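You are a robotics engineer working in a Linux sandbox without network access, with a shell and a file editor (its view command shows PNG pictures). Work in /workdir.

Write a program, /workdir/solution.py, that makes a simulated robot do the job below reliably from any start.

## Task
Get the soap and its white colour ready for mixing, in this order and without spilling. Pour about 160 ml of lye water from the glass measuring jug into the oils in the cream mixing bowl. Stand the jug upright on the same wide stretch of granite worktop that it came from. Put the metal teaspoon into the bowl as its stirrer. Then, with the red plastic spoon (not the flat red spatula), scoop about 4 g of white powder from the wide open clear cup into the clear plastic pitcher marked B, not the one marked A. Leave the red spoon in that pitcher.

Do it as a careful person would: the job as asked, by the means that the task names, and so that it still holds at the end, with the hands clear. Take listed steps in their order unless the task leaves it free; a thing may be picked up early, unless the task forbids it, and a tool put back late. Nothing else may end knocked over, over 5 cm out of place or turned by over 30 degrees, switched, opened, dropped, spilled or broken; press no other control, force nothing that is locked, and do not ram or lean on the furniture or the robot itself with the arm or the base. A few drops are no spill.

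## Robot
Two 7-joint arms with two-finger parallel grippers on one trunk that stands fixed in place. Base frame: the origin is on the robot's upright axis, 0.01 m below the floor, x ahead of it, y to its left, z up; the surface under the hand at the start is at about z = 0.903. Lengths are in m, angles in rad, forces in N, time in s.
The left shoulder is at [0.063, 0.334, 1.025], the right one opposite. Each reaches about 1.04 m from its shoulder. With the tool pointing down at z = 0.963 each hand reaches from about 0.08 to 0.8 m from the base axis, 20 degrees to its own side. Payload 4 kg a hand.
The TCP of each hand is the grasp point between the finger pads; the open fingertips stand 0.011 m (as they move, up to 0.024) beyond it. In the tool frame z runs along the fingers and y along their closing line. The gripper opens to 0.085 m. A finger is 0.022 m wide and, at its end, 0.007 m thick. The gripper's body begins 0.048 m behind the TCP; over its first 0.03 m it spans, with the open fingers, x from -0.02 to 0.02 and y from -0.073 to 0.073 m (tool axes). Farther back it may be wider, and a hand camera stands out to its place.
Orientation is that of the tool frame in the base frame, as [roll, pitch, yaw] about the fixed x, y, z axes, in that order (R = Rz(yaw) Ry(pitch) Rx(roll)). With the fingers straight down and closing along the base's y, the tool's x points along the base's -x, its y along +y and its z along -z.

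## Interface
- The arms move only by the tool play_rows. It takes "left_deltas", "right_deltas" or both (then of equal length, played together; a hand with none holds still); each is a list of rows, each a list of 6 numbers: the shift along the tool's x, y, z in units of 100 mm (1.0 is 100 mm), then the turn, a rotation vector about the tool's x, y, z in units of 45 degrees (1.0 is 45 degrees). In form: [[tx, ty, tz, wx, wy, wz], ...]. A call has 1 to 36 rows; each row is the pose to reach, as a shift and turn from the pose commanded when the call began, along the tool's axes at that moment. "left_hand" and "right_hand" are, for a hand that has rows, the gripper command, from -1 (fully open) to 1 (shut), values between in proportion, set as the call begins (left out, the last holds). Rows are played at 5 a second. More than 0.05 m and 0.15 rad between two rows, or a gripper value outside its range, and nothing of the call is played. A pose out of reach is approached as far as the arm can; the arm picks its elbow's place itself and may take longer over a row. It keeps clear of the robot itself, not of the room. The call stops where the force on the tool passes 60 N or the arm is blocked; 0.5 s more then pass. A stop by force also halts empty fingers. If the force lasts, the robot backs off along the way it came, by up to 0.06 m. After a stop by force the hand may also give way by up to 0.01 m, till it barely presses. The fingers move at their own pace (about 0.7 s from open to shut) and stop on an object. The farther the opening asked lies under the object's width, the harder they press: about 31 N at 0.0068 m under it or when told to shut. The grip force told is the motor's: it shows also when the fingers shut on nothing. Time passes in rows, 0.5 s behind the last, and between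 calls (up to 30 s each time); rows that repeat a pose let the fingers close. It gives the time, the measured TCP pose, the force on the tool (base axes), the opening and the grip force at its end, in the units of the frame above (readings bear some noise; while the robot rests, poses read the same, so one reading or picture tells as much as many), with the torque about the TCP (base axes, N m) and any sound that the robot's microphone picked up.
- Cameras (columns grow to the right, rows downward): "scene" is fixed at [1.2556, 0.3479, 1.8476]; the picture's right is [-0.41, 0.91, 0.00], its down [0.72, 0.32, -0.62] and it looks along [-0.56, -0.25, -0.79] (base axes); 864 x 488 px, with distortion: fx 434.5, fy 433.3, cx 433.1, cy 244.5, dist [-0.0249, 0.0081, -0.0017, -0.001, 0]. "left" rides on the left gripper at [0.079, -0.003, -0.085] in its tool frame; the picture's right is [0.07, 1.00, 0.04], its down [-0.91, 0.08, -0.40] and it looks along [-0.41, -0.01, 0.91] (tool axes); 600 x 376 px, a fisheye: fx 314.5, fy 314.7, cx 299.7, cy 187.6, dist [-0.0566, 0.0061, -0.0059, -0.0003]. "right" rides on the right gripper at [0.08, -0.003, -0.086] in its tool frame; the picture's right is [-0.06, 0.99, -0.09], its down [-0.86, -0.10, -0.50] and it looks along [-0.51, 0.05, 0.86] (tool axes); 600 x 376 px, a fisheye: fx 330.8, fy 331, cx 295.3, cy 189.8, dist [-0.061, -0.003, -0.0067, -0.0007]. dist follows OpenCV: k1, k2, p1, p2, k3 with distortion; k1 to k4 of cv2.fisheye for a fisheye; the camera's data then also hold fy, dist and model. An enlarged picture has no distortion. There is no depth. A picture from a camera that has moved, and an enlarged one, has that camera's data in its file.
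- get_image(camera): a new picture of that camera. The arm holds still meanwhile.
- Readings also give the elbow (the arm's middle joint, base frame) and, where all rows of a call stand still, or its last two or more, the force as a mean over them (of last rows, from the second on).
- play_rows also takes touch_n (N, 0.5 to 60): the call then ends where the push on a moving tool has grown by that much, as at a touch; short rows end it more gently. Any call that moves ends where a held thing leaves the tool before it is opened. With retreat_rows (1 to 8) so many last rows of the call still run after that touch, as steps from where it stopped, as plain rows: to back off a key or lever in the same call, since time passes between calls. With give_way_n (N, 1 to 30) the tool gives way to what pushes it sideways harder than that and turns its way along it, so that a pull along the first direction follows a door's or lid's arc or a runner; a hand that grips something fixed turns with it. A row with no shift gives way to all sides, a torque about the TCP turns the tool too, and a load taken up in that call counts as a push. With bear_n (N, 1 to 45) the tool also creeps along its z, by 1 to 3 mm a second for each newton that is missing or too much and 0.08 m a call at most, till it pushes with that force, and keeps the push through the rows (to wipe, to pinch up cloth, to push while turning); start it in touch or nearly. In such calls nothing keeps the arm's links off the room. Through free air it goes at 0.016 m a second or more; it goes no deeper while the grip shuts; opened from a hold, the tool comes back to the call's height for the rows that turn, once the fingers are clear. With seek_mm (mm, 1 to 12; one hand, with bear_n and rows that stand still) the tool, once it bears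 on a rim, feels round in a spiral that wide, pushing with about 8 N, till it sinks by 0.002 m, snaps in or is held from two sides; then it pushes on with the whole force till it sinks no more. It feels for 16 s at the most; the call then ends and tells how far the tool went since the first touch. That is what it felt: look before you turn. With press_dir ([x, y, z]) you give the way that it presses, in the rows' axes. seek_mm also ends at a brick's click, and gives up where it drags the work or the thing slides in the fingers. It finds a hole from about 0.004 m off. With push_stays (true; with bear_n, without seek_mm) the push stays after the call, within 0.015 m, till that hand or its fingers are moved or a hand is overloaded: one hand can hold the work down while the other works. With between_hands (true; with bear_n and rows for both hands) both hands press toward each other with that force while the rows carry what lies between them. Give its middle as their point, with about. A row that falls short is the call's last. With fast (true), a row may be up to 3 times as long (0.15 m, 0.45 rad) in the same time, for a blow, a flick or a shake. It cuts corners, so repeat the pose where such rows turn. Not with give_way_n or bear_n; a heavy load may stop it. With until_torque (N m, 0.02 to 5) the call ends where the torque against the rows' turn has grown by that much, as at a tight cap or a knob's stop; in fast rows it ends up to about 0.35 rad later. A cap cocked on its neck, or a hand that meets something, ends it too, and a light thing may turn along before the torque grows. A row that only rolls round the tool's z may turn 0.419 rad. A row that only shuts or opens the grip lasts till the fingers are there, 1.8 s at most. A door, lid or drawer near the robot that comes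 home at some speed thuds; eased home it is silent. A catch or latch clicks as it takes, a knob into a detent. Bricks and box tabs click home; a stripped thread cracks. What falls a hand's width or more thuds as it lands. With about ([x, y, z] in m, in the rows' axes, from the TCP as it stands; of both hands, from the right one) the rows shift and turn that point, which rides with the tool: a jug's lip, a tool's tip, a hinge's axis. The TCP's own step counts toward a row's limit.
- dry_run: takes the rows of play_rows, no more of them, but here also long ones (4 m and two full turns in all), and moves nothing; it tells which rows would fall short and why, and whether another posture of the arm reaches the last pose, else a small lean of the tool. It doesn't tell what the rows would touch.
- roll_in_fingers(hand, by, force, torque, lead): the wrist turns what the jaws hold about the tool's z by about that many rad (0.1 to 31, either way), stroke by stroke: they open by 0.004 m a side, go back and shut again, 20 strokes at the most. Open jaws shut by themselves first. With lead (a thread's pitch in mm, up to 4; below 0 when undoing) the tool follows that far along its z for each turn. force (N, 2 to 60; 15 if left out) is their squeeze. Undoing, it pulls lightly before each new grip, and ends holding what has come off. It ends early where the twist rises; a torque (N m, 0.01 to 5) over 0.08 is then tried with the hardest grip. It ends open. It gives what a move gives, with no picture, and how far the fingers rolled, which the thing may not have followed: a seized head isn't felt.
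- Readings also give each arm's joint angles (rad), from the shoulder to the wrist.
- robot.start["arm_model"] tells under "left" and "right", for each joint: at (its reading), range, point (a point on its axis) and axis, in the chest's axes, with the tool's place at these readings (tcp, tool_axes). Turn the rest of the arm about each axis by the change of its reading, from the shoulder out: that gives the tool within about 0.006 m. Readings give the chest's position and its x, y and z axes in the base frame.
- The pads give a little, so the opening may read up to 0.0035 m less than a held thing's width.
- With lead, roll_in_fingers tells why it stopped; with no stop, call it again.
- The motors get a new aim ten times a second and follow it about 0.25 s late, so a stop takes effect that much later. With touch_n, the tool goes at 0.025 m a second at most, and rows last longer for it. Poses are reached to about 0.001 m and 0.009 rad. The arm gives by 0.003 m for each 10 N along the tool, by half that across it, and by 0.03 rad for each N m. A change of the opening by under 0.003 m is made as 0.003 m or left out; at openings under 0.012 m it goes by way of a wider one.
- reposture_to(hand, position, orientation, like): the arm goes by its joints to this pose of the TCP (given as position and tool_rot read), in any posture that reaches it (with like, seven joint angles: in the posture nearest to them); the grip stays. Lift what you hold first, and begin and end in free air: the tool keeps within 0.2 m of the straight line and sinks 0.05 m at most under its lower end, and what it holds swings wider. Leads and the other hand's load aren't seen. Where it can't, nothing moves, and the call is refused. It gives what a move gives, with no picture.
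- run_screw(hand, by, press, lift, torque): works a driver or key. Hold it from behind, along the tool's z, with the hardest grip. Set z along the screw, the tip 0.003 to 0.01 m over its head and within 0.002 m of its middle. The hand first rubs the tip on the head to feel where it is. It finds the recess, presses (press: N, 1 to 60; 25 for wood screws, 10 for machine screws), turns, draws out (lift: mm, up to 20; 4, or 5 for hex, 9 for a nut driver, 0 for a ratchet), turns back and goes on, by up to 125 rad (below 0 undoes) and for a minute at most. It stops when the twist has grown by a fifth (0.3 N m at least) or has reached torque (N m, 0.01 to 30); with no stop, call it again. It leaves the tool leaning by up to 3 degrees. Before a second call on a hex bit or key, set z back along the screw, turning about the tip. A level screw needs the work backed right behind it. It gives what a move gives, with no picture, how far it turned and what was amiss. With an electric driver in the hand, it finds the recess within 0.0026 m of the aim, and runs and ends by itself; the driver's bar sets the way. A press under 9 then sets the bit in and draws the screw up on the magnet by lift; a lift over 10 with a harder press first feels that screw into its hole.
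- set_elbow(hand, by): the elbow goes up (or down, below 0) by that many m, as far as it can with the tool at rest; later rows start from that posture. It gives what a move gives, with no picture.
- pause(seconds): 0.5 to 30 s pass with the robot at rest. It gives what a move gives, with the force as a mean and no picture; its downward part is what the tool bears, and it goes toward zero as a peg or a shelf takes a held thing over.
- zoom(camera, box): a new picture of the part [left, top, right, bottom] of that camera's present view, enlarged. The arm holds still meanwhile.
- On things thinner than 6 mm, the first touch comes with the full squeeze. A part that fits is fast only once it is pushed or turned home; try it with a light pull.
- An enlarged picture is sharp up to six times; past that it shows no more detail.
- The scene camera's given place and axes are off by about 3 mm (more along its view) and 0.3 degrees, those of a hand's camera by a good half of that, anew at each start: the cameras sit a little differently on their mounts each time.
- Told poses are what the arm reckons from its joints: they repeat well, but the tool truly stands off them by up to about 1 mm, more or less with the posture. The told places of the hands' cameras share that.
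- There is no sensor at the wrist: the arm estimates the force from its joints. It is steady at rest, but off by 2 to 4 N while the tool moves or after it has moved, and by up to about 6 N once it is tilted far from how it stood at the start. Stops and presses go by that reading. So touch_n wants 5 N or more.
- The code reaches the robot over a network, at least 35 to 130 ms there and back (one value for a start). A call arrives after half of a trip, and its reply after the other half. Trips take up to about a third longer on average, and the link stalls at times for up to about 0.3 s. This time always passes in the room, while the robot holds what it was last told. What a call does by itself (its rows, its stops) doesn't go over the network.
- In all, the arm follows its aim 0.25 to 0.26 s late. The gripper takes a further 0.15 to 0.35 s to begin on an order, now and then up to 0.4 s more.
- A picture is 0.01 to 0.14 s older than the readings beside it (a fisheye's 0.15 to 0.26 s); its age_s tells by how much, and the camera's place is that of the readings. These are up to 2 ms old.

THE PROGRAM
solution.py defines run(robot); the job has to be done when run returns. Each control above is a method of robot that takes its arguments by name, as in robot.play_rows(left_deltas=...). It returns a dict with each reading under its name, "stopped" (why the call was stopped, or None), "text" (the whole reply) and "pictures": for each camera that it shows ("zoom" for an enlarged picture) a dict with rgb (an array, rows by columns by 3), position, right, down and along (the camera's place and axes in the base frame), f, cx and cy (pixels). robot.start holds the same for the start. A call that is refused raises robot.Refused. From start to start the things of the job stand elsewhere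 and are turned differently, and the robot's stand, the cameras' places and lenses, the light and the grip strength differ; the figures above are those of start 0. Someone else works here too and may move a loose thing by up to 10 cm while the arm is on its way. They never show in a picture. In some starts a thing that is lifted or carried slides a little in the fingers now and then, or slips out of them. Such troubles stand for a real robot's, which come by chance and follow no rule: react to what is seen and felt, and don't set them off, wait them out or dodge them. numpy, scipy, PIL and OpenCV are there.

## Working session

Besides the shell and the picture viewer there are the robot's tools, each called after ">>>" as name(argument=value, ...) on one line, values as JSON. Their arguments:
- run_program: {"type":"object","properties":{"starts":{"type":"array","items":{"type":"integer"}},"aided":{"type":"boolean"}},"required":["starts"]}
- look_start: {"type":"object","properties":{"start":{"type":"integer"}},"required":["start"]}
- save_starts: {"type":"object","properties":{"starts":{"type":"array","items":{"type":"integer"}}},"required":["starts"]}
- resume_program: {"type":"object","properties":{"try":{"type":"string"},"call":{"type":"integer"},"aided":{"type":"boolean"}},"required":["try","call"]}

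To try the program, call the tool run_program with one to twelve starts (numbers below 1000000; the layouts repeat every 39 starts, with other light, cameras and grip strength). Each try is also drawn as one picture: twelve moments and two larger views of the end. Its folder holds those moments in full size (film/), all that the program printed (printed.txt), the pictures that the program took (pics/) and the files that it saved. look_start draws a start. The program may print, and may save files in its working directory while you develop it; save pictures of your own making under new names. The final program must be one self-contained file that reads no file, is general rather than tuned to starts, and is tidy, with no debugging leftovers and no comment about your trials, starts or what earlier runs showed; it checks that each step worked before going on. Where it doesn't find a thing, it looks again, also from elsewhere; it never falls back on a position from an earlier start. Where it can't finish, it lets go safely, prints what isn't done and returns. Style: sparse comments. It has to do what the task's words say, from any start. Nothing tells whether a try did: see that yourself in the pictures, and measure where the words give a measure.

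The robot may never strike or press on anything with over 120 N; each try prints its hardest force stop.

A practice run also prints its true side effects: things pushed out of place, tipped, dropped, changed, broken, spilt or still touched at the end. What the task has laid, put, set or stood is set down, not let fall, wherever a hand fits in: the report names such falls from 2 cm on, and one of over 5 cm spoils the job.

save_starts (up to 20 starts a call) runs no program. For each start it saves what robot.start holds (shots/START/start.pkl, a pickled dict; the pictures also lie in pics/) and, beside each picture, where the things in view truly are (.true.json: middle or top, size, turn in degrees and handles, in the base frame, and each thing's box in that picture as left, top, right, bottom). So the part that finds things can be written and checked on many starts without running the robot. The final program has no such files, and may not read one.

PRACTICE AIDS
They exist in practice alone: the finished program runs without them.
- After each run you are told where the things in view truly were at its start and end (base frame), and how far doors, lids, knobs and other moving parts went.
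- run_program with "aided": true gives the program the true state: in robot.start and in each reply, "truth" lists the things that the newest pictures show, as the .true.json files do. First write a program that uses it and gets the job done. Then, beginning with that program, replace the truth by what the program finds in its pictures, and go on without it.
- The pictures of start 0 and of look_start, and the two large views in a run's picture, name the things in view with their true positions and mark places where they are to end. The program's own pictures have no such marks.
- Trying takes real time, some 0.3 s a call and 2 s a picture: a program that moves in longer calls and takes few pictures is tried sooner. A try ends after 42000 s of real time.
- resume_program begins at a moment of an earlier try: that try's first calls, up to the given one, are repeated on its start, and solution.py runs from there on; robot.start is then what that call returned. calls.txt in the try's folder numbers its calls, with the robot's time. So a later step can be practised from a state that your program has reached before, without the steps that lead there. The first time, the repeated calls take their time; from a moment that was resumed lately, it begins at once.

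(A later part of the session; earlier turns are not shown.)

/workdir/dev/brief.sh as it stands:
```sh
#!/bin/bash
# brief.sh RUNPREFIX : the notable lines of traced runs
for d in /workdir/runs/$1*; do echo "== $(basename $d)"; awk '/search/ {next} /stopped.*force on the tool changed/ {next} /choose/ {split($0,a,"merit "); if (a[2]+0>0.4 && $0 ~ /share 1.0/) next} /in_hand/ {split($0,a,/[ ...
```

```bash
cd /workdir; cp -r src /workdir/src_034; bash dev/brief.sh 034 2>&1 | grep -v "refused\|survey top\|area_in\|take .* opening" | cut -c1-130
```

```text
== 034_start39001
  #94 t118 lye_in 289
  #129 t170 in_hand glass jug score 0.26 d [-0.  -0.3 -4.6] mm w [-1.6  0.8 -0.6] deg
  #131 t174 in_hand glass jug score 0.21 d [-9.3  0.3 -2.4] mm w [-0.3  4.9  2.5] deg
  #136 t185 in_hand glass jug score 0.26 d [-0.4 -1.4 -5.3] mm w [-1.8  0.6  0.6] deg
  #140 t196 in_hand glass jug score 0.27 d [ 1.9 -1.2 -8.7] mm w [-1.   0.1  0.4] deg
  #159 t223 lye_in 131
Poured about 158 ml.
  #190 t267 choose take the teaspoon: merit 0.12 share 1.0 left
  #330 t482 powder_on 4.53
Scooped about 4.5 g.
== 034_start40445
  #98 t123 lye_in 290
  #135 t173 in_hand glass jug score 0.48 d [ 1.4 -1.  -6.6] mm w [-1.1 -0.7  1.6] deg
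  #146 t200 in_hand glass jug score 0.64 d [ -1.5   1.2 -12.2] mm w [-0.2  0.6  1.4] deg
  #164 t226 lye_in 128
Poured about 163 ml.
  #196 t267 choose take the teaspoon: merit 0.39 share 1.0 right
  #346 t485 powder_on 3.82
Scooped about 3.8 g.
== 034_start41889
  #91 t123 lye_in 289
  #157 t221 lye_in 125
Poured about 164 ml.
  #334 t468 powder_on 4.15
  #341 t474 in_hand red spoon score 0.83 d [ 0.2 -4.8 -0.1] mm w [1.7 0.1 4.1] deg
Scooped about 4.2 g.
== 034_start43333
  #97 t119 lye_in 279
  #144 t195 in_hand glass jug score 0.51 d [ 0.   1.1 -6.4] mm w [ 1.3  0.  -0.7] deg
  #163 t222 lye_in 112
Poured about 168 ml.
   [stopped] 208 play_rows stopped in row 8 (left hand): the held thing left the tool; the commanded pose is now the measured one
Trouble: the left arm was stopped: stopped in row 8 (left hand): the held thing left the tool; the commanded pose is now the measu
  #241 t339 choose take the teaspoon: merit 0.39 share 1.0 left
  #257 t368 choose put the teaspoon down: merit 0.05 share 1.0 left
   [stopped] 385 play_rows stopped in row 8 (right hand): the held thing left the tool; the commanded pose is now the measured one
Trouble: the right arm was stopped: stopped in row 8 (right hand): the held thing left the tool; the commanded pose is now the mea
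  #493 t739 powder_on 5.13
  #528 t788 powder_on 1.87
  #569 t840 powder_on 2.59
  #585 t857 in_hand red spoon score 0.85 d [ 3.  -5.1  0.1] mm w [-0.   0.3 -4.7] deg
Scooped about 4.5 g.
== 034_start44778
  #90 t131 lye_in 306
  #156 t238 lye_in 149
Poured about 157 ml.
  #337 t492 powder_on 3.00
  #376 t539 powder_on 0.54
  #396 t569 in_hand red spoon score 0.94 d [-0.5  4.9  0.4] mm w [0.3 0.2 4.2] deg
  #413 t584 powder_on 1.04
Scooped about 4.6 g.
== 034_start46222
  #89 t128 lye_in 295
  #118 t180 in_hand glass jug score 0.36 d [ 1.2 -4.5 -1.6] mm w [-1.2 -0.4  0.2] deg
  #156 t248 lye_in 131
Poured about 165 ml.
  #342 t533 powder_on 3.21
  #386 t596 powder_on 0.78
Scooped about 4.0 g.
== 034_start47666
  #89 t107 lye_in 302
  #131 t174 in_hand glass jug score 0.28 d [ 4.6 -0.8 -5.6] mm w [-0.9 -3.3 -0.6] deg
  #135 t185 in_hand glass jug score 0.24 d [ 5.7 -2.8 -3.9] mm w [-0.6 -3.1 -0.5] deg
  #154 t211 lye_in 138
Poured about 164 ml.
  #332 t479 powder_on 3.43
  #351 t508 in_hand red spoon score 0.93 d [-0.5 -5.7 -0. ] mm w [ 0.   0.3 -4.2] deg
  #368 t523 powder_on 0.48
Scooped about 3.9 g.
== 034_start49111
  #91 t120 lye_in 301
  #158 t230 lye_in 138
Poured about 164 ml.
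  #335 t468 powder_on 4.78
  #366 t508 powder_on 3.34
  #403 t552 powder_on 0.71
Scooped about 4.0 g.
== 034_start50555
  #87 t122 lye_in 278
  #154 t239 lye_in 112
Poured about 166 ml.
  #334 t496 powder_on 3.32
  #370 t538 powder_on 0.72
Scooped about 4.0 g.
== 034_start51999
  #97 t118 lye_in 286
  #125 t161 in_hand glass jug score 0.53 d [-2.1 -0.4 -7.7] mm w [ 0.6  1.3 -0.4] deg
  #135 t169 in_hand glass jug score 0.25 d [-8.2 -1.9 -7.9] mm w [-1.2  4.2 -1.7] deg
  #164 t219 lye_in 136
Poured about 150 ml.
  #209 t278 choose put the teaspoon down: merit 0.02 share 1.0 right
  #367 t541 in_hand red spoon score 0.93 d [-0.2 -7.3  0. ] mm w [-0.9 -0.6 -4.3] deg
  #384 t556 powder_on 4.40
  #401 t576 in_hand red spoon score 0.89 d [ 5.3 -3.9 -0.8] mm w [-1.2  0.5 -4. ] deg
Scooped about 4.4 g.
== 034_start53444
  #92 t127 lye_in 281
  #159 t242 lye_in 123
Poured about 159 ml.
  #190 t291 choose take the teaspoon: merit 0.20 share 1.0 left
  #199 t302 seen_in NOT teaspoon
Trouble: the teaspoon seems to have been moved.
  #333 t520 choose take the red spoon: merit 0.24 share 1.0 
  #395 t614 powder_on 3.17
  #433 t662 powder_on 1.17
Scooped about 4.3 g.
== 034_start54892
  #94 t122 lye_in 296
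  #160 t234 lye_in 130
Poured about 166 ml.
  #190 t278 choose take the teaspoon: merit 0.14 share 1.0 left
  #349 t525 powder_on 3.76
Scooped about 3.8 g.
```

```bash
cd /workdir && ls && wc -l src/*.py && diff -rq src src_034; cat build.py; ls tries 2>/dev/null | tail -20
```

```text
__pycache__
build.py
cache
dev
exp
pics
runs
shots
solution.py
src
src_034
start0
tools_list.py
v
  109 src/00_base.py
  158 src/05_view.py
   63 src/06_worktop.py
  273 src/07_things.py
   93 src/08_world.py
   98 src/09_amounts.py
  355 src/10_arm.py
  143 src/11_sight.py
  489 src/12_job.py
 1781 total
import sys,glob
s=''.join(open(f).read() for f in sorted(glob.glob('/workdir/src/*.py')))
open('/workdir/dev/lib.py','w').write(s)
for f in sys.argv[1:]: s+='\n'+open(f).read()
if sys.argv[1:]: s+=open('/workdir/dev/logger.py').read()
open('/workdir/solution.py','w').write(s.rstrip()+'\n')
```

```bash
cd /workdir && cat src/12_job.py | head -420
```

```text
# ---------------------------------------------------------------- the steps

class Step:
    """A part of the job. After trouble its attempt can be made again, and goes on from where it got to."""

    spoons = ()
    SEEN = 110

    def __init__(self, sight):
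        self.sight, self.link, self.world, self.things = sight, sight.link, sight.world, sight.things
        self.reached = False

    @property
    def holder(self):
        return next((arm for arm in self.link.arms if arm.thing), None)

    def regard(self, arm, shape, views, beyond=0.0):
        """Corrects the arm's grasp where the thing is seen to have slid in the fingers; tells whether it has."""
        held = arm.held
        seen = shape.in_hand(views, held, arm.pose)
        slid = seen.score > 0.5 * shape.least and np.linalg.norm(seen.hull() - held.hull(), axis=1).max() > beyond
        if slid:
            arm.grasp = inverse(seen.pose) @ arm.pose
        return slid

    def put_down(self, liking=None):
        """Lowers the held thing onto its old place or bare granite: the nearest place, or the one liked best."""
        arm, thing, plans = self.holder, self.holder.thing, []
        filled = thing.shape is JUG
        spots = [spot for spot in self.world.spots if np.linalg.norm(spot - self.things[BOWL].foot) > 0.12]
        spots.sort(key=lambda spot: np.linalg.norm(spot - thing.foot))
        for spot, swing in itertools.product([thing.foot] + spots[::len(spots) // 40 + 1], range(0, 360, 45)):
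            place = placed(spot, yaw_of(thing.pose) + rad(swing))
            weight = liking(place) if liking else np.exp(-np.dot(distance(thing.pose, place), (100, 5)))
            for pitch in (0,) if filled else (0, 22):
                tool = place @ turn(rad(pitch) * Y, thing.shape.reach * X) @ arm.grasp
                route = [shift(z * Z) @ tool for z in ((arm.pose - tool)[2, 3] if filled else 0.1, 0.025)]
                plans.append(Plan(arm=arm, place=place, tool=tool, route=[arm.pose] * filled + route,
                                  weight=weight * np.exp(-pitch)))
        plan = choose(self.world, f"put the {thing.shape.name} down",
                      lambda: ranked(plans, steps=10, here=filled, skip=(thing.shape,), trust=4))
        if filled:
            arm.move(plan.route[1:2], step=0.02, ease=True)
            arm.carry([shift(0.04 * Z) @ plan.place], step=0.005, touch_n=12)
            self.check_seat(arm)
            plan.tool = plan.place @ arm.grasp
        else:
            begin(plan)
        arm.move([shift(0.025 * Z) @ plan.tool], step=0.01, swing=0.05)
        arm.follow([shift(-0.012 * Z) @ plan.tool], step=0.0015, touch_n=7)
        thing.pose = plan.place
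        self.things[thing.shape] = thing
        arm.release(0.036 if filled else 0.018, 0.07)

    def check_seat(self, arm):
        self.regard(arm, JUG, [self.link.view(arm.side)], beyond=0.005)

    def picks(self, spoon, spots, pitches, arms):
        """Plans to take a lying spoon by its handle, at spots (x, height). The first spot and pitch are liked best."""
        plans = []
        for (x, z), pitch, side, roll in itertools.product(spots, pitches, (1, -1), (0, 8, -8, 15, -15)):
            lift, slant = 0.001 + 0.011 * abs(np.cos(rad(pitch))), 0.016 * abs(rad(roll))
            if lift + slant < z - 0.0022:
                grasp = pinch((x, 0, lift), rad(pitch), side) @ shift(-0.024 * Z)
                tool = shift(slant * Z) @ spoon.pose @ turn(rad(roll) * X) @ grasp
                weight = 0.96 ** abs(pitch - pitches[0]) * 0.9 ** abs(roll) * (1 - 10 * abs(x - spots[0][0]))
                route = [shift(height * Z) @ tool for height in (0.08, 0.01)]
                plans += [Plan(arm=arm, grasp=grasp, tool=tool, slant=slant, weight=weight, route=route) for arm in arms]
        return ranked(plans, steps=3, opening=0.018, trust=4)

    def pick(self, plan, spoon):
        """Feels for the worktop and shuts the fingers just over it: once to centre the spoon, then to hold it."""
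        arm = plan.arm
        arm.grip(0.018)
        begin(plan)
        arm.move([shift(0.03 * Z) @ plan.tool], step=0.015)
        self.sight.confirm(spoon.shape)
        arm.move([shift(0.008 * Z) @ plan.tool], step=0.005, touch_n=12)
        arm.follow([shift(-0.007 * Z) @ plan.tool], step=0.001, touch_n=5)
        arm.move([shift((0.001 - 0.4 * plan.slant) * Z) @ arm.pose])
        arm.grip(0)
        arm.grip(0.014)
        arm.take(spoon, plan.grasp)
        arm.move(plan.route[:1], step=0.012, ease=True)
        arm.check_hold()

    @staticmethod
    def lean(arm, grasp, poses, **more):
        """A plan to take a spoon through the poses; on its way to the last one it is to touch a vessel's bottom."""
        route = [pose @ grasp for pose in poses[:-1]]
        return Plan(arm=arm, poses=poses, route=route + [route[-1] @ shift(-0.08 * Z)], load=np.zeros((0, 4)), **more)

    def lean_in(self, plan, vessel):
        """Lowers the held spoon into a vessel till its tip touches the bottom, and lets go."""
        arm = plan.arm
        begin(plan)
        self.reached = True
        views = self.sight.confirm(vessel)
        if arm.thing.shape is SPOON:
            self.regard(arm, HELD_SPOON, views, beyond=0.003)
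        arm.carry(plan.poses[:-1], step=0.012, swing=0.06, ease=True)
        arm.follow([plan.poses[-1] @ arm.grasp], step=0.001, touch_n=4)
        arm.check_hold()
        if arm.thing.shape is TEASPOON and abs(arm.opening - arm.width) > 0.001:
            arm.retrace(plan.poses)
            self.put_down()
            raise Trouble("the teaspoon turned in the fingers")
        arm.release(0.018, 0.08)


class Lye(Step):
    goal = "pour 160 ml of lye water into the bowl and stand the jug back"
    spoons = (TEASPOON, SPOON)
    AMOUNT = 160

    def __init__(self, sight):
        super().__init__(sight)
        self.at_first, self.last_tilt = None, None

    @staticmethod
    def tilt_for(jug, kept):
        """The tilt in degrees at which the jug keeps so many millilitres."""
        return np.interp(kept / jug.scale ** 3, [0, 38, 59, 82, 110, 142, 177, 215, 300, 430],
                         [84, 68.5, 65.5, 62.5, 59.5, 56.5, 53.5, 50.5, 44.5, 35])

    def tipped(self, spot, yaw, tilt):
        """The jug's pose when it is tilted by so many degrees to pour onto a spot of the bowl's bottom."""
        scale = self.things[BOWL].scale
        height = np.interp(tilt, [0, 25, 45, 60, 80], [0.245, 0.225, 0.195, 0.17, 0.15]) * scale
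        lip = placed(spot - 0.02 * heading(yaw) + height * Z, yaw, rad(tilt))
        return lip @ shift(np.array([-0.064, 0, -0.103]) * scale)

    def ways(self, arm, jug):
        """Ways for the jug to the bowl. For a bowl far off it goes more tilted, and pours on the near side."""
        bowl = self.things[BOWL].foot
        for swing, (lift, tilt, nearer, weight) in itertools.product(
                rad(np.arange(-270, 271, 15)), [(0.14, 18, 0, 1), (0.14, 30, 0.035, 0.4), (0.29, 18, 0, 0.2)]):
            yaw, raised = yaw_of(jug.pose) + swing, shift(lift * Z) @ jug.pose
            spot = bowl + nearer * unit((arm.chain.shoulder - bowl) * (1, 1, 0))
            over = self.tipped(spot, yaw, tilt)
            middle = [placed(raised[:3, 3] + share * (over - raised)[:3, 3] * (1, 1, lift < 0.2), yaw - (1 - share) * swing,
                             rad(tilt) * min(1, 1.5 * share)) for share in (0.25, 0.5, 0.75)]
            yield Plan(arm=arm, spot=spot, yaw=yaw, tilt=tilt, way=[raised, *middle, over], weight=weight * (1 - 0.07 * abs(swing)))

    def plans(self, jug, tilt):
        ways = [way for arm in self.link.arms if np.linalg.norm(arm.chain.shoulder - jug.foot) < 0.7
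                for way in self.ways(arm, jug)]
        plans = []
        for wall, side, lean in itertools.product((1, -1), (-1, 1), (0, -15, 15, -30)):
            # The fingers pinch the middle of a flat of the wall, a little behind its side.
            spot = np.array([0, wall * 0.0536, 0.085]) * jug.scale
            grasp = turn(wall * rad(10.5) * Z) @ turn(-wall * rad(8) * X, spot) @ pinch(spot, rad(90 + lean), side)
            for plan in map(copy.copy, ways):
                poses = [jug.pose, *plan.way] + [self.tipped(plan.spot, plan.yaw, angle) for angle in (40, tilt + 5)]
                plan.route = [jug.pose @ grasp @ shift(-0.07 * Z)] + [pose @ grasp for pose in poses]
                plan.grasp, plan.load, plan.weight = grasp, jug.load(grasp), plan.weight * 0.985 ** abs(lean)
                plans.append(plan)
        return ranked(plans, opening=0.036, skip=(JUG,), trust=4)

    def attempt(self):
        if self.holder:
            self.put_down()
        for _ in range(4):
            jug, views = self.sight.locate(JUG)
            kept = lye_in(jug, views)
            self.at_first = self.at_first or kept
            if self.at_first - kept > 0.92 * self.AMOUNT:
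                print(f"Poured about {self.at_first - kept:.0f} ml.")
                return
            tilt = self.tilt_for(jug, self.at_first - self.AMOUNT)
            if self.last_tilt:
                tilt += np.clip(self.last_tilt - self.tilt_for(jug, kept), 0, 5)
            self.sight.locate(BOWL)
            self.sight.rest()
            self.pour(choose(self.world, "pour from the jug", lambda: self.plans(jug, tilt)), jug, tilt)
        raise Trouble("too little lye water came out")

    def pour(self, plan, jug, tilt):
        arm = plan.arm
        arm.grip(0.036)
        begin(plan)
        arm.move([plan.route[1] @ shift(-0.045 * Z)])
        self.sight.confirm(JUG)
        arm.move([plan.route[1]], step=0.005, touch_n=10)
        arm.take(jug, plan.grasp)
        try:
            arm.carry(plan.way[:1], step=0.012, ease=True)
            self.check_seat(arm)
            arm.carry(plan.way, step=0.02, swing=0.1, ease=True)
            self.sight.confirm(BOWL)
            self.check_seat(arm)
            if arm.grasp[2, 3] > 0.105:
                raise Trouble("the jug has slid too far in the fingers")
            self.tip(plan, (plan.tilt, 31, 38), 0.05)
            self.check_seat(arm)
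            self.tip(plan, np.linspace(40, tilt, 4), 0.025)
            self.link.call("pause", seconds=2.0)
            self.last_tilt = tilt
            self.tip(plan, (45, 31, plan.tilt), 0.1)
            self.link.call("pause", seconds=1.0)
            self.check_seat(arm)
        finally:
            arm.check_hold()
            if arm.thing:
                arm.retrace(plan.way)
        self.put_down()

    def tip(self, plan, tilts, swing):
        plan.arm.carry([self.tipped(plan.spot, plan.yaw, tilt) for tilt in tilts], step=0.02, swing=swing, ease=True)


class Stirrer(Step):
    goal = "put the teaspoon into the bowl"
    spoons = (TEASPOON, SPOON)
    SPOTS = [(-0.008, 0.008), (0.0, 0.01)]

    def puts(self, arm, grasp):
        """Plans to stand the teaspoon on the flat of the bottom with its handle just at the rim, too steep to slide."""
        bowl, plans = self.things[BOWL], []
        for yaw, (pitch, weight) in itertools.product(rad(np.arange(0, 360, 15)), [(rad(69), 1), (rad(66), 0.3)]):
            out = 0.1017 - 0.112 / np.tan(pitch) - 0.0095 / np.sin(pitch)
            tip = placed(bowl.foot - out * bowl.scale * heading(yaw) + 0.0055 * Z, yaw, pitch)
            over, deep = (tip @ shift(np.array([x - 0.068, 0, -0.0095]) * bowl.scale) for x in (-0.016, 0.006))
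            poses = [shift(z * Z + 0.025 * heading(yaw)) @ over for z in (0.145, 0.025)] + [over, deep]
            plans.append(self.lean(arm, grasp, poses, weight=weight))
        return ranked(plans, steps=12, opening=0.018, trust=4)

    def fetches(self, spoon):
        picks = self.picks(spoon, self.SPOTS, (76, 68, 60), self.link.arms)
        for pick in picks[:24]:
            pick.merit *= max((put.merit for put in self.puts(pick.arm, pick.grasp)), default=0)
        return by_merit(picks[:24])

    def make_room(self, spoon):
        """Lays a teaspoon that can't be taken at a slant on a roomier place."""
        def liking(place):
            laid = Thing(TEASPOON, place, spoon.scale, spoon.score)
            room = self.world.clearance(laid.hull() + 0.06 * Z, 0).min()
            return room * max([1e-3] + [pick.merit for pick in self.picks(laid, self.SPOTS[:1], (68,), self.link.arms)])

        self.pick(choose(self.world, "take the teaspoon",
                         lambda: self.picks(spoon, self.SPOTS, (80, 90, 70, 102), self.link.arms)), spoon)
        self.put_down(liking)

    def attempt(self):
        bowl, views = self.sight.locate(BOWL)
        if not self.holder:
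            if self.reached and area_in(bowl, views, metallic) > self.SEEN:
                return
            spoon, _ = self.sight.locate(TEASPOON)
            self.sight.rest()
            self.world.measure(1.0)
            if not any(plan.merit > 0.1 for plan in self.fetches(spoon)):
                self.make_room(spoon)
                spoon, _ = self.sight.locate(TEASPOON)
                self.sight.rest()
            self.pick(choose(self.world, "take the teaspoon", lambda: self.fetches(spoon)), spoon)
        arm = self.holder
        self.sight.rest(arm.other)
        plan = choose(self.world, "put the teaspoon into the bowl", lambda: self.puts(arm, arm.grasp))
        self.lean_in(plan, BOWL)
        if area_in(*self.sight.locate(BOWL), metallic) <= self.SEEN:
            raise Lost("the teaspoon is not in the bowl")


class Colour(Step):
    goal = "scoop 4 g of white powder into pitcher B and leave the red spoon in it"
    spoons = (SPOON,)
    AMOUNT = 4.0
    SHOWN = (20, 105, 20)
    SPOTS = [(0.005, 0.0078), (0.035, 0.009), (-0.025, 0.0066)]

    def __init__(self, sight):
        super().__init__(sight)
        self.grams, self.deeper, self.fetch = 0.0, 0.0, None

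    def at(self, vessel, yaw, ahead, z, pitch, roll=0):
        """The spoon's pose with its tip so many mm ahead of a vessel's axis and over the worktop."""
        vessel = self.things[vessel]
        tip = placed(vessel.foot + (ahead * heading(yaw) + z * Z) * vessel.scale / 1000, yaw, rad(pitch), rad(roll))
        return tip @ inverse(placed(np.array([0.0962, 0, 0.012]) * vessel.scale, pitch=rad(-2.5)))

    def end_grasp(self, side):
        """The tool in line with the spoon, with the pads on the flats of the handle's end."""
        return pinch((0.0085 - 0.0965 * self.things[CUP].scale, 0, 0.002), rad(-2.5), 1) @ turn(side * rad(90) * Z)

    def stroke(self, yaw, depth):
        """The spoon's way through the powder, from skimming it (depth 0) to sweeping the cup's bottom (1)."""
        skim = np.array([(0, 45, 62), (15, 16, 62), (22, 18, 56), (26, 26, 50)])
        sweep = np.array([(-10, 45, 68), (-5, 7, 68), (16, 9, 56), (26, 17, 50)])
        keys = [(0, 105, 45), *(skim + depth * (sweep - skim)), (27, 40, 39), (27, 62, 25), self.SHOWN]
        return [self.at(CUP, yaw, *key) for key in keys]

    def crossing(self, yaw, swing, height):
        """The spoon's way from over the cup to over the pitcher."""
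        first, last = self.at(CUP, yaw, 20, height, 25), self.at(PITCHER, yaw + swing, 15, height, 25)
        cup, pitcher = self.things[CUP].foot, self.things[PITCHER].foot
        middle = [shift(share * (pitcher - cup)) @ turn(share * swing * Z, cup) @ first for share in (0.25, 0.5, 0.75)]
        return [first, *middle, last, self.at(PITCHER, yaw + swing, 15, 165, 30)]

    def emptying(self, yaw, roll):
        return [self.at(PITCHER, yaw, 20, 110, 38, angle) for angle in (0, roll / 2, roll)]

    def rounds(self, arm, spoon, grasp):
        """Plans for a scoop, the way to the pitcher and the turn that empties the spoon there."""
        def rated(plans, steps):
            for plan in plans:
                plan.arm, plan.grasp, plan.load = arm, grasp, spoon.load(grasp)
                plan.route = [pose @ grasp for pose in plan.poses]
            return ranked(plans, steps=steps, opening=0.004, skip=(CUP,), trust=4)

        yaws = rad(np.arange(0, 360, 12))
        scoops = rated([Plan(yaw=yaw, poses=self.stroke(yaw, 1)) for yaw in yaws], 8)
        turns = rated([Plan(yaw=yaw, roll=roll, poses=self.emptying(yaw, roll)) for yaw in yaws for roll in (120, -120)], 6)
        plans = []
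        for scoop, over, height in itertools.product(scoops[:12], turns[:20], (190, 310)):
            swing = wrap(over.yaw - scoop.yaw)
            way = self.crossing(scoop.yaw, swing, height)
            plans.append(Plan(yaw=scoop.yaw, roll=over.roll, way=way, turn=over.poses, weight=(1 - 0.1 * abs(swing)) * 190 / height,
                              poses=scoop.poses[-1:] + scoop.poses + way + over.poses))
        return rated(plans, 36)

    def fetches(self, spoon):
        """Plans to take the spoon so that its end stays free for the other hand, which then has to scoop."""
        plans, hand = [], hand_balls(0.03)
        for giver, side in itertools.product(self.link.arms, (1, -1)):
            taker = apply(self.end_grasp(side), hand[:, :3])
            picks = [pick for pick in self.picks(spoon, self.SPOTS, (90, 80, 100, 68, 112), [giver])
                     if gaps(apply(pick.grasp, hand[:, :3]), hand[:, 3], taker, hand[:, 3]) > 0.015]
            plans += [Plan(pick=pick, side=side, merit=pick.merit * plan.merit) for pick in picks[:1]
                      for plan in self.rounds(giver.other, spoon, self.end_grasp(side))[:1]]
        return by_merit(plans)

    def hand_over(self, giver):
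        """Passes the spoon to the other hand, which takes it by its end."""
        taker, grasp = giver.other, self.end_grasp(self.fetch.side)
        places = [placed(np.array([x, y, self.world.top + z]) * giver.mirror, rad(yaw) * giver.mirror[1], rad(pitch))
                  for x, y, z, yaw, pitch in itertools.product((0.33, 0.43), (0.02, 0.14), (0.2, 0.32), (60, 80, 100), (15, 35))]

        def takes(place, depths):
            return Plan(arm=taker, place=place, route=[place @ grasp @ shift(z * Z) for z in depths])

        def offers():
            reached = ranked([takes(place, (-0.07, 0.02, -0.12)) for place in places], steps=4, opening=0.03, alone=True)
            return ranked([Plan(arm=giver, weight=plan.merit, route=[plan.place @ giver.grasp @ shift(z * Z) for z in (0, -0.06)])
                           for plan in reached], steps=2)

        begin(choose(self.world, "offer the red spoon", offers))
        taker.grip(0.03)
        begin(choose(self.world, "take over the red spoon", lambda: ranked([takes(giver.held.pose, (-0.07, -0.055, -0.12))], steps=4)))
        self.regard(giver, HELD_SPOON, self.sight.glance(giver.held.middle, 0.14))
        taker.move(takes(giver.held.pose, (-0.06, 0)).route, step=0.015, ease=True)
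        taker.take(giver.thing, grasp)
        giver.release(0.03, 0.06)
        taker.carry([taker.held.pose @ shift(-0.12 * X)])

    def watch(self, arm):
        """Views of the spoon's bowl: by the hand that holds it, from straight above by the other, and the fixed one."""
        spoon, watcher = arm.held, arm.other
        target = spoon.point(0.076, 0, 0.009)
        if watcher.opening < 0.08:
            watcher.grip(0.085)
        plans = []
        up = spoon.pose[:3, 2]
        toward = unit(np.cross(np.cross(up, watcher.chain.shoulder - target), up))
        for lean, away in itertools.product((0, 0.2, -0.2, 0.45), (0.3, 0.38, 0.23)):
            for plan in self.sight.outlooks(watcher, [target + away * unit(up + lean * toward)], target, 0.15, (0, -0.55, 0.55)):
                plan.weight *= 0.02 ** abs(lean)
                plans.append(plan)
        begin(choose(self.world, "look at the red spoon", lambda: ranked(plans)))
        views = [self.sight.close_up(camera, target, half) for camera, half in ((arm.side, 0.05), (watcher.side, 0.09), ("scene", 0.14))]
        self.sight.rest(watcher)
        return views

    def spoonful(self, arm):
        """Scoops once. A heap that isn't too much goes to the pitcher; any other goes back into the cup."""
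        plan = choose(self.world, "scoop", lambda: self.rounds(arm, arm.thing, arm.grasp))
        begin(plan)
        empty = self.watch(arm)
        self.regard(arm, HELD_SPOON, empty)
        if not face_up(hollow_of(arm.held), empty[0]):
            arm.grasp = turn(np.pi * X, 0.0045 * Z) @ arm.grasp
            return
        wanted, shown = self.AMOUNT - self.grams, arm.held.pose
        stroke = self.stroke(plan.yaw, np.clip((wanted - 1.6) / 3.2 + self.deeper, -0.4, 1.1))[:-1]
        arm.carry(stroke[:1])
        self.sight.confirm(CUP)
        arm.carry(stroke[1:2], step=0.02)
        back = stroke[-1:]
        try:
            arm.carry(stroke[2:] + [shown], step=0.008, swing=0.04, ease=True)
            full = self.watch(arm)
            if self.regard(arm, HELD_SPOON, full, beyond=0.004):
                return
            heap = powder_on(arm.held, empty, full)
            self.deeper = np.clip(self.deeper + 0.15 * (wanted - heap), -0.6, 1.2)
            if 0.2 < heap < wanted + 0.6:
                back += [shown, *plan.way]
                arm.carry(plan.way, step=0.025, swing=0.08, ease=True)
                self.regard(arm, HELD_SPOON, self.sight.confirm(PITCHER), beyond=0.006)
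                back += plan.turn
                arm.carry(plan.turn, step=0.02, ease=True)
                back, self.grams, self.deeper = None, self.grams + heap, self.deeper + 0.07 * heap
                arm.carry(plan.turn[::-1] + plan.way[-1:])
        finally:
            arm.check_hold()
            if back and arm.thing:
                arm.retrace(back)
                arm.carry([self.at(CUP, plan.yaw, 12, 55, 50, share * plan.roll) for share in (0, 0.5, 1, 0.5, 0)])
                arm.carry(stroke[:1])

    def leaves(self, arm):
        """Plans to lean the spoon against the pitcher's rim, with its tip in the far corner."""
        plans, keys = [], [(15, 165, 30), (25, 105, 38), (31, 55, 50), (35, 12, 58), (35, -2, 58)]
        for yaw in rad(np.arange(0, 360, 12)):
            beside = abs(wrap(yaw + np.pi - yaw_of(self.things[PITCHER].pose))) > rad(50)
            poses = [self.at(PITCHER, yaw, *key) for key in keys]
            plans.append(self.lean(arm, arm.grasp, poses, weight=1 if beside else 0.4))
```

```bash
cd /workdir && sed -n 420,500p src/12_job.py; cat src/00_base.py src/05_view.py src/06_worktop.py
```

```text
            plans.append(self.lean(arm, arm.grasp, poses, weight=1 if beside else 0.4))
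        return ranked(plans, steps=12, opening=0.018, trust=4)

    def attempt(self):
        self.sight.locate(CUP)
        pitcher, views = self.sight.locate(PITCHER)
        if not self.holder:
            if self.grams > self.AMOUNT - 1 and area_in(pitcher, views, reddish) > self.SEEN:
                return
            spoon, _ = self.sight.locate(SPOON)
            self.sight.rest()
            self.fetch = choose(self.world, "take the red spoon", lambda: self.fetches(spoon))
            self.pick(self.fetch.pick, spoon)
        self.sight.rest(self.holder.other)
        if self.holder.grasp[0, 2] < 0.7:
            self.hand_over(self.holder)
        arm = self.holder
        self.sight.rest(arm.other)
        for _ in range(8):
            if self.grams < self.AMOUNT - 0.45:
                self.spoonful(arm)
        if self.grams < self.AMOUNT - 1:
            raise Trouble("too little powder came up")
        plan = choose(self.world, "leave the red spoon in the pitcher", lambda: self.leaves(arm))
        self.lean_in(plan, PITCHER)
        print(f"Scooped about {self.grams:.1f} g.")
        if area_in(*self.sight.locate(PITCHER), reddish) <= self.SEEN:
            raise Lost("the red spoon is not in the pitcher")


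def carry_out(step, tries=8):
    """Attempts a step till it is done; tells whether it is."""
    lost = not step.things
    for _ in range(tries):
        try:
            for arm in step.link.arms:
                arm.withdraw()
            if lost:
                step.sight.survey(step.spoons)
                lost = False
            step.attempt()
            return True
        except Trouble as trouble:
            print(f"Trouble: {trouble}.")
            lost = lost or isinstance(trouble, Lost)
    return False


def finish(step):
    """Puts down what is still held, and takes the hands away."""
    for _ in range(3):
        try:
            for arm in step.link.arms:
                arm.withdraw()
            if step.holder:
                step.put_down()
            step.sight.rest()
            return
        except Trouble as trouble:
            print(f"Trouble: {trouble}.")


def run(robot):
    sight = Sight(Link(robot))
    steps = [Lye(sight), Stirrer(sight), Colour(sight)]
    while steps and carry_out(steps[0]):
        steps.pop(0)
    finish(Step(sight))
    for step in steps:
        print(f"Not done: {step.goal}.")
"""Soap making: pour lye into the oils, add the stirrer, spoon white powder into pitcher B."""
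import copy
import itertools
from types import SimpleNamespace as Plan

import cv2
import numpy as np
from scipy import ndimage
from scipy.spatial.transform import Rotation, Slerp

X, Y, Z = np.eye(3)
rad = np.radians


class Trouble(Exception):
    """A step that did not work."""


class Lost(Trouble):
    """A thing that has to be searched for."""


# ---------------------------------------------------------------- geometry

def unit(v):
    v = np.asarray(v, float)
    return v / (np.linalg.norm(v, axis=-1, keepdims=True) + 1e-12)


def heading(yaw):
    return np.array([np.cos(yaw), np.sin(yaw), 0.0])


def heading_circle(count):
    return np.array([heading(2 * np.pi * k / count) for k in range(count)])


def wrap(angle):
    return (angle + np.pi) % (2 * np.pi) - np.pi


def frame(axes, origin):
    pose = np.eye(4)
    pose[:3, :3], pose[:3, 3] = axes, origin
    return pose


def shift(offset):
    return frame(np.eye(3), offset)


def turn(rotvec, about=(0.0, 0.0, 0.0)):
    axes = Rotation.from_rotvec(rotvec).as_matrix()
    return frame(axes, about - axes @ about)


def placed(origin, yaw=0.0, pitch=0.0, roll=0.0):
    """A pose whose x axis heads along yaw and dips by pitch."""
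    return frame(Rotation.from_euler("xyz", [roll, pitch, yaw]).as_matrix(), origin)


def facing(eye, target):
    """A pose at the eye whose z axis points at the target."""
    along = unit(target - eye)
    right = unit(np.cross(along, Z) + 1e-6 * Y)
    return frame(np.array([right, np.cross(along, right), along]).T, eye)


def pinch(point, pitch, side):
    """A tool pose whose fingers head along x and dip by pitch, with the camera ahead (1) or behind (-1)."""
    along = np.array([np.cos(pitch), 0, -np.sin(pitch)])
    return frame(np.array([np.cross(-side * Y, along), -side * Y, along]).T, point)


def inverse(pose):
    return frame(pose[:3, :3].T, -pose[:3, :3].T @ pose[:3, 3])


def apply(pose, points):
    return np.asarray(points, float) @ pose[:3, :3].T + pose[:3, 3]


def yaw_of(pose):
    return np.arctan2(-pose[0, 1], pose[1, 1])


def difference(a, b):
    """Shift and rotation vector from pose a to pose b, in a's axes."""
    step = inverse(a) @ b
    return step[:3, 3], Rotation.from_matrix(step[:3, :3]).as_rotvec()


def distance(a, b):
    return tuple(np.linalg.norm(part) for part in difference(a, b))


def resample(poses, step=0.04, swing=0.13, count=None, ease=False):
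    """Evenly spaced poses along a chain of poses, without the first."""
    poses = np.array(poses)
    turns = Rotation.from_matrix(poses[:, :3, :3])
    spans = np.maximum(np.linalg.norm(np.diff(poses[:, :3, 3], axis=0), axis=1) / step,
                       (turns[:-1].inv() * turns[1:]).magnitude() / swing)
    marks = np.r_[0, np.cumsum(spans + 1e-6)]
    pace = np.convolve(np.ones(count or int(np.ceil(marks[-1]))), np.ones(4 if ease else 1))
    at = np.cumsum(pace) / pace.sum() * marks[-1]
    path = np.tile(np.eye(4), (len(at), 1, 1))
    path[:, :3, :3] = Slerp(marks, turns)(at).as_matrix()
    path[:, :3, 3] = np.transpose([np.interp(at, marks, poses[:, k, 3]) for k in range(3)])
    return path


# ---------------------------------------------------------------- pictures

def blur(image, sigma):
    return cv2.GaussianBlur(image, (0, 0), sigma)


def grey(rgb):
    return rgb @ np.float32([0.3, 0.45, 0.25])


def shrink(mask, pixels):
    return cv2.erode(mask.astype(np.uint8), np.ones((2 * pixels + 1,) * 2, np.uint8)) > 0


def patches(mask, least):
    """The mask without its small patches."""
    labels = ndimage.label(mask)[0]
    return mask & (np.bincount(labels.ravel()) >= least)[labels]


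def within(pixels, low, high):
    return cv2.inRange(pixels, tuple(map(float, low)), tuple(map(float, high)))


def summit(values):
    """Where an array peaks, to a fraction of an index."""
    index = np.array(np.unravel_index(np.argmax(values), values.shape))
    place = index.astype(float)
    for axis, step in enumerate(np.eye(values.ndim, dtype=int)):
        if 0 < index[axis] < values.shape[axis] - 1:
            a, b, c = (values[tuple(index + k * step)] for k in (-1, 0, 1))
            place[axis] += 0.5 * (a - c) / (a - 2 * b + c - 1e-9)
    return place


class Picture:
    """A picture with its lens."""

    def __init__(self, data):
        self.rgb = np.ascontiguousarray(data["rgb"])
        self.size = np.array(self.rgb.shape[1::-1])
        axes = np.array([data["right"], data["down"], data["along"]], float).T
        self.pose = frame(Rotation.from_matrix(axes).as_matrix(), data["position"])
        self.focal = np.float32([data["f"], data.get("fy") or data["f"]])
        self.middle = np.float32([data["cx"], data["cy"]])
        self.dist = None if data.get("dist") is None else [float(k) for k in data["dist"]]
        self.fisheye = data.get("model") == "fisheye"

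    def project(self, rays):
        x, y, z = np.moveaxis(np.float32(rays) @ np.float32(self.pose[:3, :3]), -1, 0)
        k = self.dist
        if self.fisheye:
            r = np.sqrt(x * x + y * y) + 1e-9
            angle = np.minimum(np.arctan2(r, z), 1.3)
            s = angle * angle
            scale = np.where(angle > 1.1, 10, angle * (1 + s * (k[0] + s * (k[1] + s * (k[2] + s * k[3]))))) / r
            x, y = x * scale, y * scale
        else:
            x, y = x / np.maximum(z, 1e-4), y / np.maximum(z, 1e-4)
            if k is not None:
                s = np.minimum(x * x + y * y, 2.5)
                scale = 1 + s * (k[0] + s * (k[1] + s * k[4]))
                x, y = (x * scale + 2 * k[2] * x * y + k[3] * (s + 2 * x * x),
                        y * scale + k[2] * (s + 2 * y * y) + 2 * k[3] * x * y)
        return np.stack([x, y], axis=-1) * self.focal + self.middle

    def colours(self, pixels):
        return np.float32(cv2.remap(self.rgb, pixels, None, cv2.INTER_LINEAR, borderMode=cv2.BORDER_REPLICATE))


class View:
    """What a camera saw from one place: a whole picture and enlarged parts of it."""

    def __init__(self, camera, data, mounts):
        self.camera, self.mounts = camera, mounts
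        self.whole = Picture(data)
        self.parts = []
        self.error = np.zeros(6)
        self.clear = np.ones(self.whole.rgb.shape[:2], np.uint8)
        colours = self.whole.rgb[::4, ::4] + np.float32(5)
        self.balance = np.float32([1.04, 1, 0.95]) / np.median(colours / grey(colours)[..., None], axis=(0, 1))

    @property
    def pose(self):
        error = self.mounts[self.camera] + self.error
        return self.whole.pose @ shift(error[:3]) @ turn(error[3:])

    @property
    def eye(self):
        return self.pose[:3, 3]

    def rays(self, points):
        pose = self.pose
        return np.float32(points - pose[:3, 3]) @ np.float32(pose[:3, :3] @ self.whole.pose[:3, :3].T)

    def project(self, points):
        return self.whole.project(self.rays(points))

    def add(self, part):
        """Takes in an enlarged part, matched to the exposure of the whole."""
        fine = np.float32(np.dstack(np.meshgrid(*np.linspace(0, part.size - 1, 40).T)))
        rays = np.dstack([(fine - part.middle) / part.focal, np.ones((40, 40))]) @ part.pose[:3, :3].T
        pixels = self.whole.project(rays)
        gain = np.median((self.whole.colours(pixels) + 1) / (part.colours(fine) + 1), axis=(0, 1))
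        self.parts.append(((pixels.min(axis=(0, 1)), pixels.max(axis=(0, 1))), gain, part))

    def hide(self, centres, radii):
        """Marks what balls of the robot cover."""
        circle = heading_circle(16)[:, :2]
        for ray, radius in zip(centres - self.eye, radii):
            length = np.linalg.norm(ray)
            if length > radius + 0.005 and ray @ self.whole.pose[:3, 2] > 0.25 * length:
                across = np.linalg.svd(ray[None])[2][1:] * radius / np.sqrt(1 - (radius / length) ** 2)
                outline = self.whole.project(ray + circle @ across).clip(-2000, 2000)
                cv2.fillPoly(self.clear, [np.int32(outline)], 0)

    def without(self, things):
        """This view with what the things cover left out."""
        view = copy.copy(self)
        view.clear = self.clear.copy()
        for thing in things:
            outline = np.int32(self.project(thing.hull()).clip(-2000, 2000))
            cv2.fillConvexPoly(view.clear, cv2.convexHull(outline), 0)
        return view

    def sample(self, points, sharp=True):
        """Colours at a grid of points, and their detail in pixels a mm (zero where they weren't seen)."""
        rays = self.rays(points)
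        pixels = self.whole.project(rays)
        seen = cv2.remap(self.clear, pixels, None, cv2.INTER_NEAREST) > 0
        rgb, focal = self.whole.colours(pixels), np.full(seen.shape, self.whole.focal[0])
        for box, gain, part in self.parts if sharp else ():
            left, top, width, height = cv2.boundingRect(within(pixels, *box))
            if width:
                window = np.s_[top:top + height, left:left + width]
                fine = part.project(rays[window])
                inside = within(fine, (0, 0), part.size - 1) > 0
                np.copyto(rgb[window], part.colours(fine) * gain, where=inside[..., None])
                focal[window][inside] = part.focal[0]
        return rgb * self.balance, seen * focal / np.sqrt(np.einsum("ijk,ijk->ij", rays, rays)) / 1000


def around(point, half):
    return np.subtract(point[:2], half), np.add(point[:2], half)


class Grid:
    """Square cells over a level rectangle; rows run along x and columns along y."""

    def __init__(self, low, high, cell):
        self.low, self.cell = np.array(low[:2], float), cell
        self.xy = np.stack(np.meshgrid(*(np.arange(low[i], high[i], cell) for i in (0, 1)), indexing="ij"), axis=-1)
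        self.shape = self.xy.shape[:2]

    def at(self, z):
        return np.dstack([self.xy, np.broadcast_to(z, self.shape)])


# ---------------------------------------------------------------- the worktop

AREA = (0.1, -0.66), (0.94, 0.56)


def ridges(rgb, fine=0.7, coarse=3.0):
    """The fine pattern of a picture, with even contrast."""
    light = np.log(grey(rgb) + 25)
    pattern = blur(light, fine) - blur(light, coarse)
    return pattern / np.sqrt(blur(pattern ** 2, 2 * coarse) + 0.03 ** 2)


def grain(view, points, fine=0.8, coarse=3.0, sharp=True):
    rgb, detail = view.sample(points, sharp)
    return ridges(rgb, fine, coarse) * shrink(detail > 0, 1)


def calibrate(views):
    """Finds the worktop's height, and corrects the cameras' places so that its pattern agrees in all views."""
    grid = Grid(*AREA, 0.004)
    heights = np.arange(0.84, 0.97, 0.003)
    top = max(heights, key=lambda z: (sum(grain(view, grid.at(z), sharp=False) for view in views) ** 2).sum())

    cameras = list(views[0].mounts)
    spread = np.concatenate([[0.01]] + [np.repeat([0.0015, 0.003], 3) * (1 + (c == "scene")) for c in cameras]
                            + [np.repeat([0.0005, 0.001], 3)] * len(views))

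    def effects(k, point):
        ray, axes = point - views[k].eye, views[k].pose[:3, :3]
        slope = ray[:2, None] / ray[2]
        row = np.zeros((2, len(spread)))
        row[:, :1] = slope
        for slot in (cameras.index(views[k].camera), len(cameras) + k):
            row[:, 1 + 6 * slot:7 + 6 * slot] = np.c_[np.eye(2), -slope] @ np.c_[axes, np.cross(axes.T, ray).T]
        return row * spread

    grid, half, reach = Grid(*AREA, 0.0015), 18, 11
    points = grid.at(top)
    patterns = [grain(view, points, 1.0, 5.0) for view in views]
    rows, offsets = [], []
    for i in range(half + reach, grid.shape[0] - half - reach, 2 * half):
        for j in range(half + reach, grid.shape[1] - half - reach, 2 * half):
            wide = [p[i - half - reach:i + half + reach, j - half - reach:j + half + reach] for p in patterns]
            near = sorted((k for k in range(len(views)) if wide[k].all()),
                          key=lambda k: np.linalg.norm(views[k].eye - points[i, j]))
            for k in near[1:]:
                match = cv2.matchTemplate(wide[k], wide[near[0]][reach:-reach, reach:-reach], cv2.TM_CCOEFF_NORMED)
                if match.max() > 0.75:
                    rows.append(effects(near[0], points[i, j]) - effects(k, points[i, j]))
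                    offsets.append((summit(match) - reach) * grid.cell)
    if len(rows) < 30:
        raise Trouble("the worktop was not found")
    rows, offsets = np.vstack(rows), np.concatenate(offsets)
    errors = np.zeros(len(spread))
    for tolerance in np.geomspace(0.01, 0.0004, 10):
        weights = 1 / (1 + ((rows @ errors - offsets) / tolerance) ** 2) ** 2 / 0.0004 ** 2
        errors = np.linalg.solve(rows.T * weights @ rows + np.eye(len(spread)), rows.T * weights @ offsets)
    errors *= spread
    for error, target in zip(errors[1:].reshape(-1, 6), list(views[0].mounts.values()) + [v.error for v in views]):
        target += error
    return top + errors[0]
```

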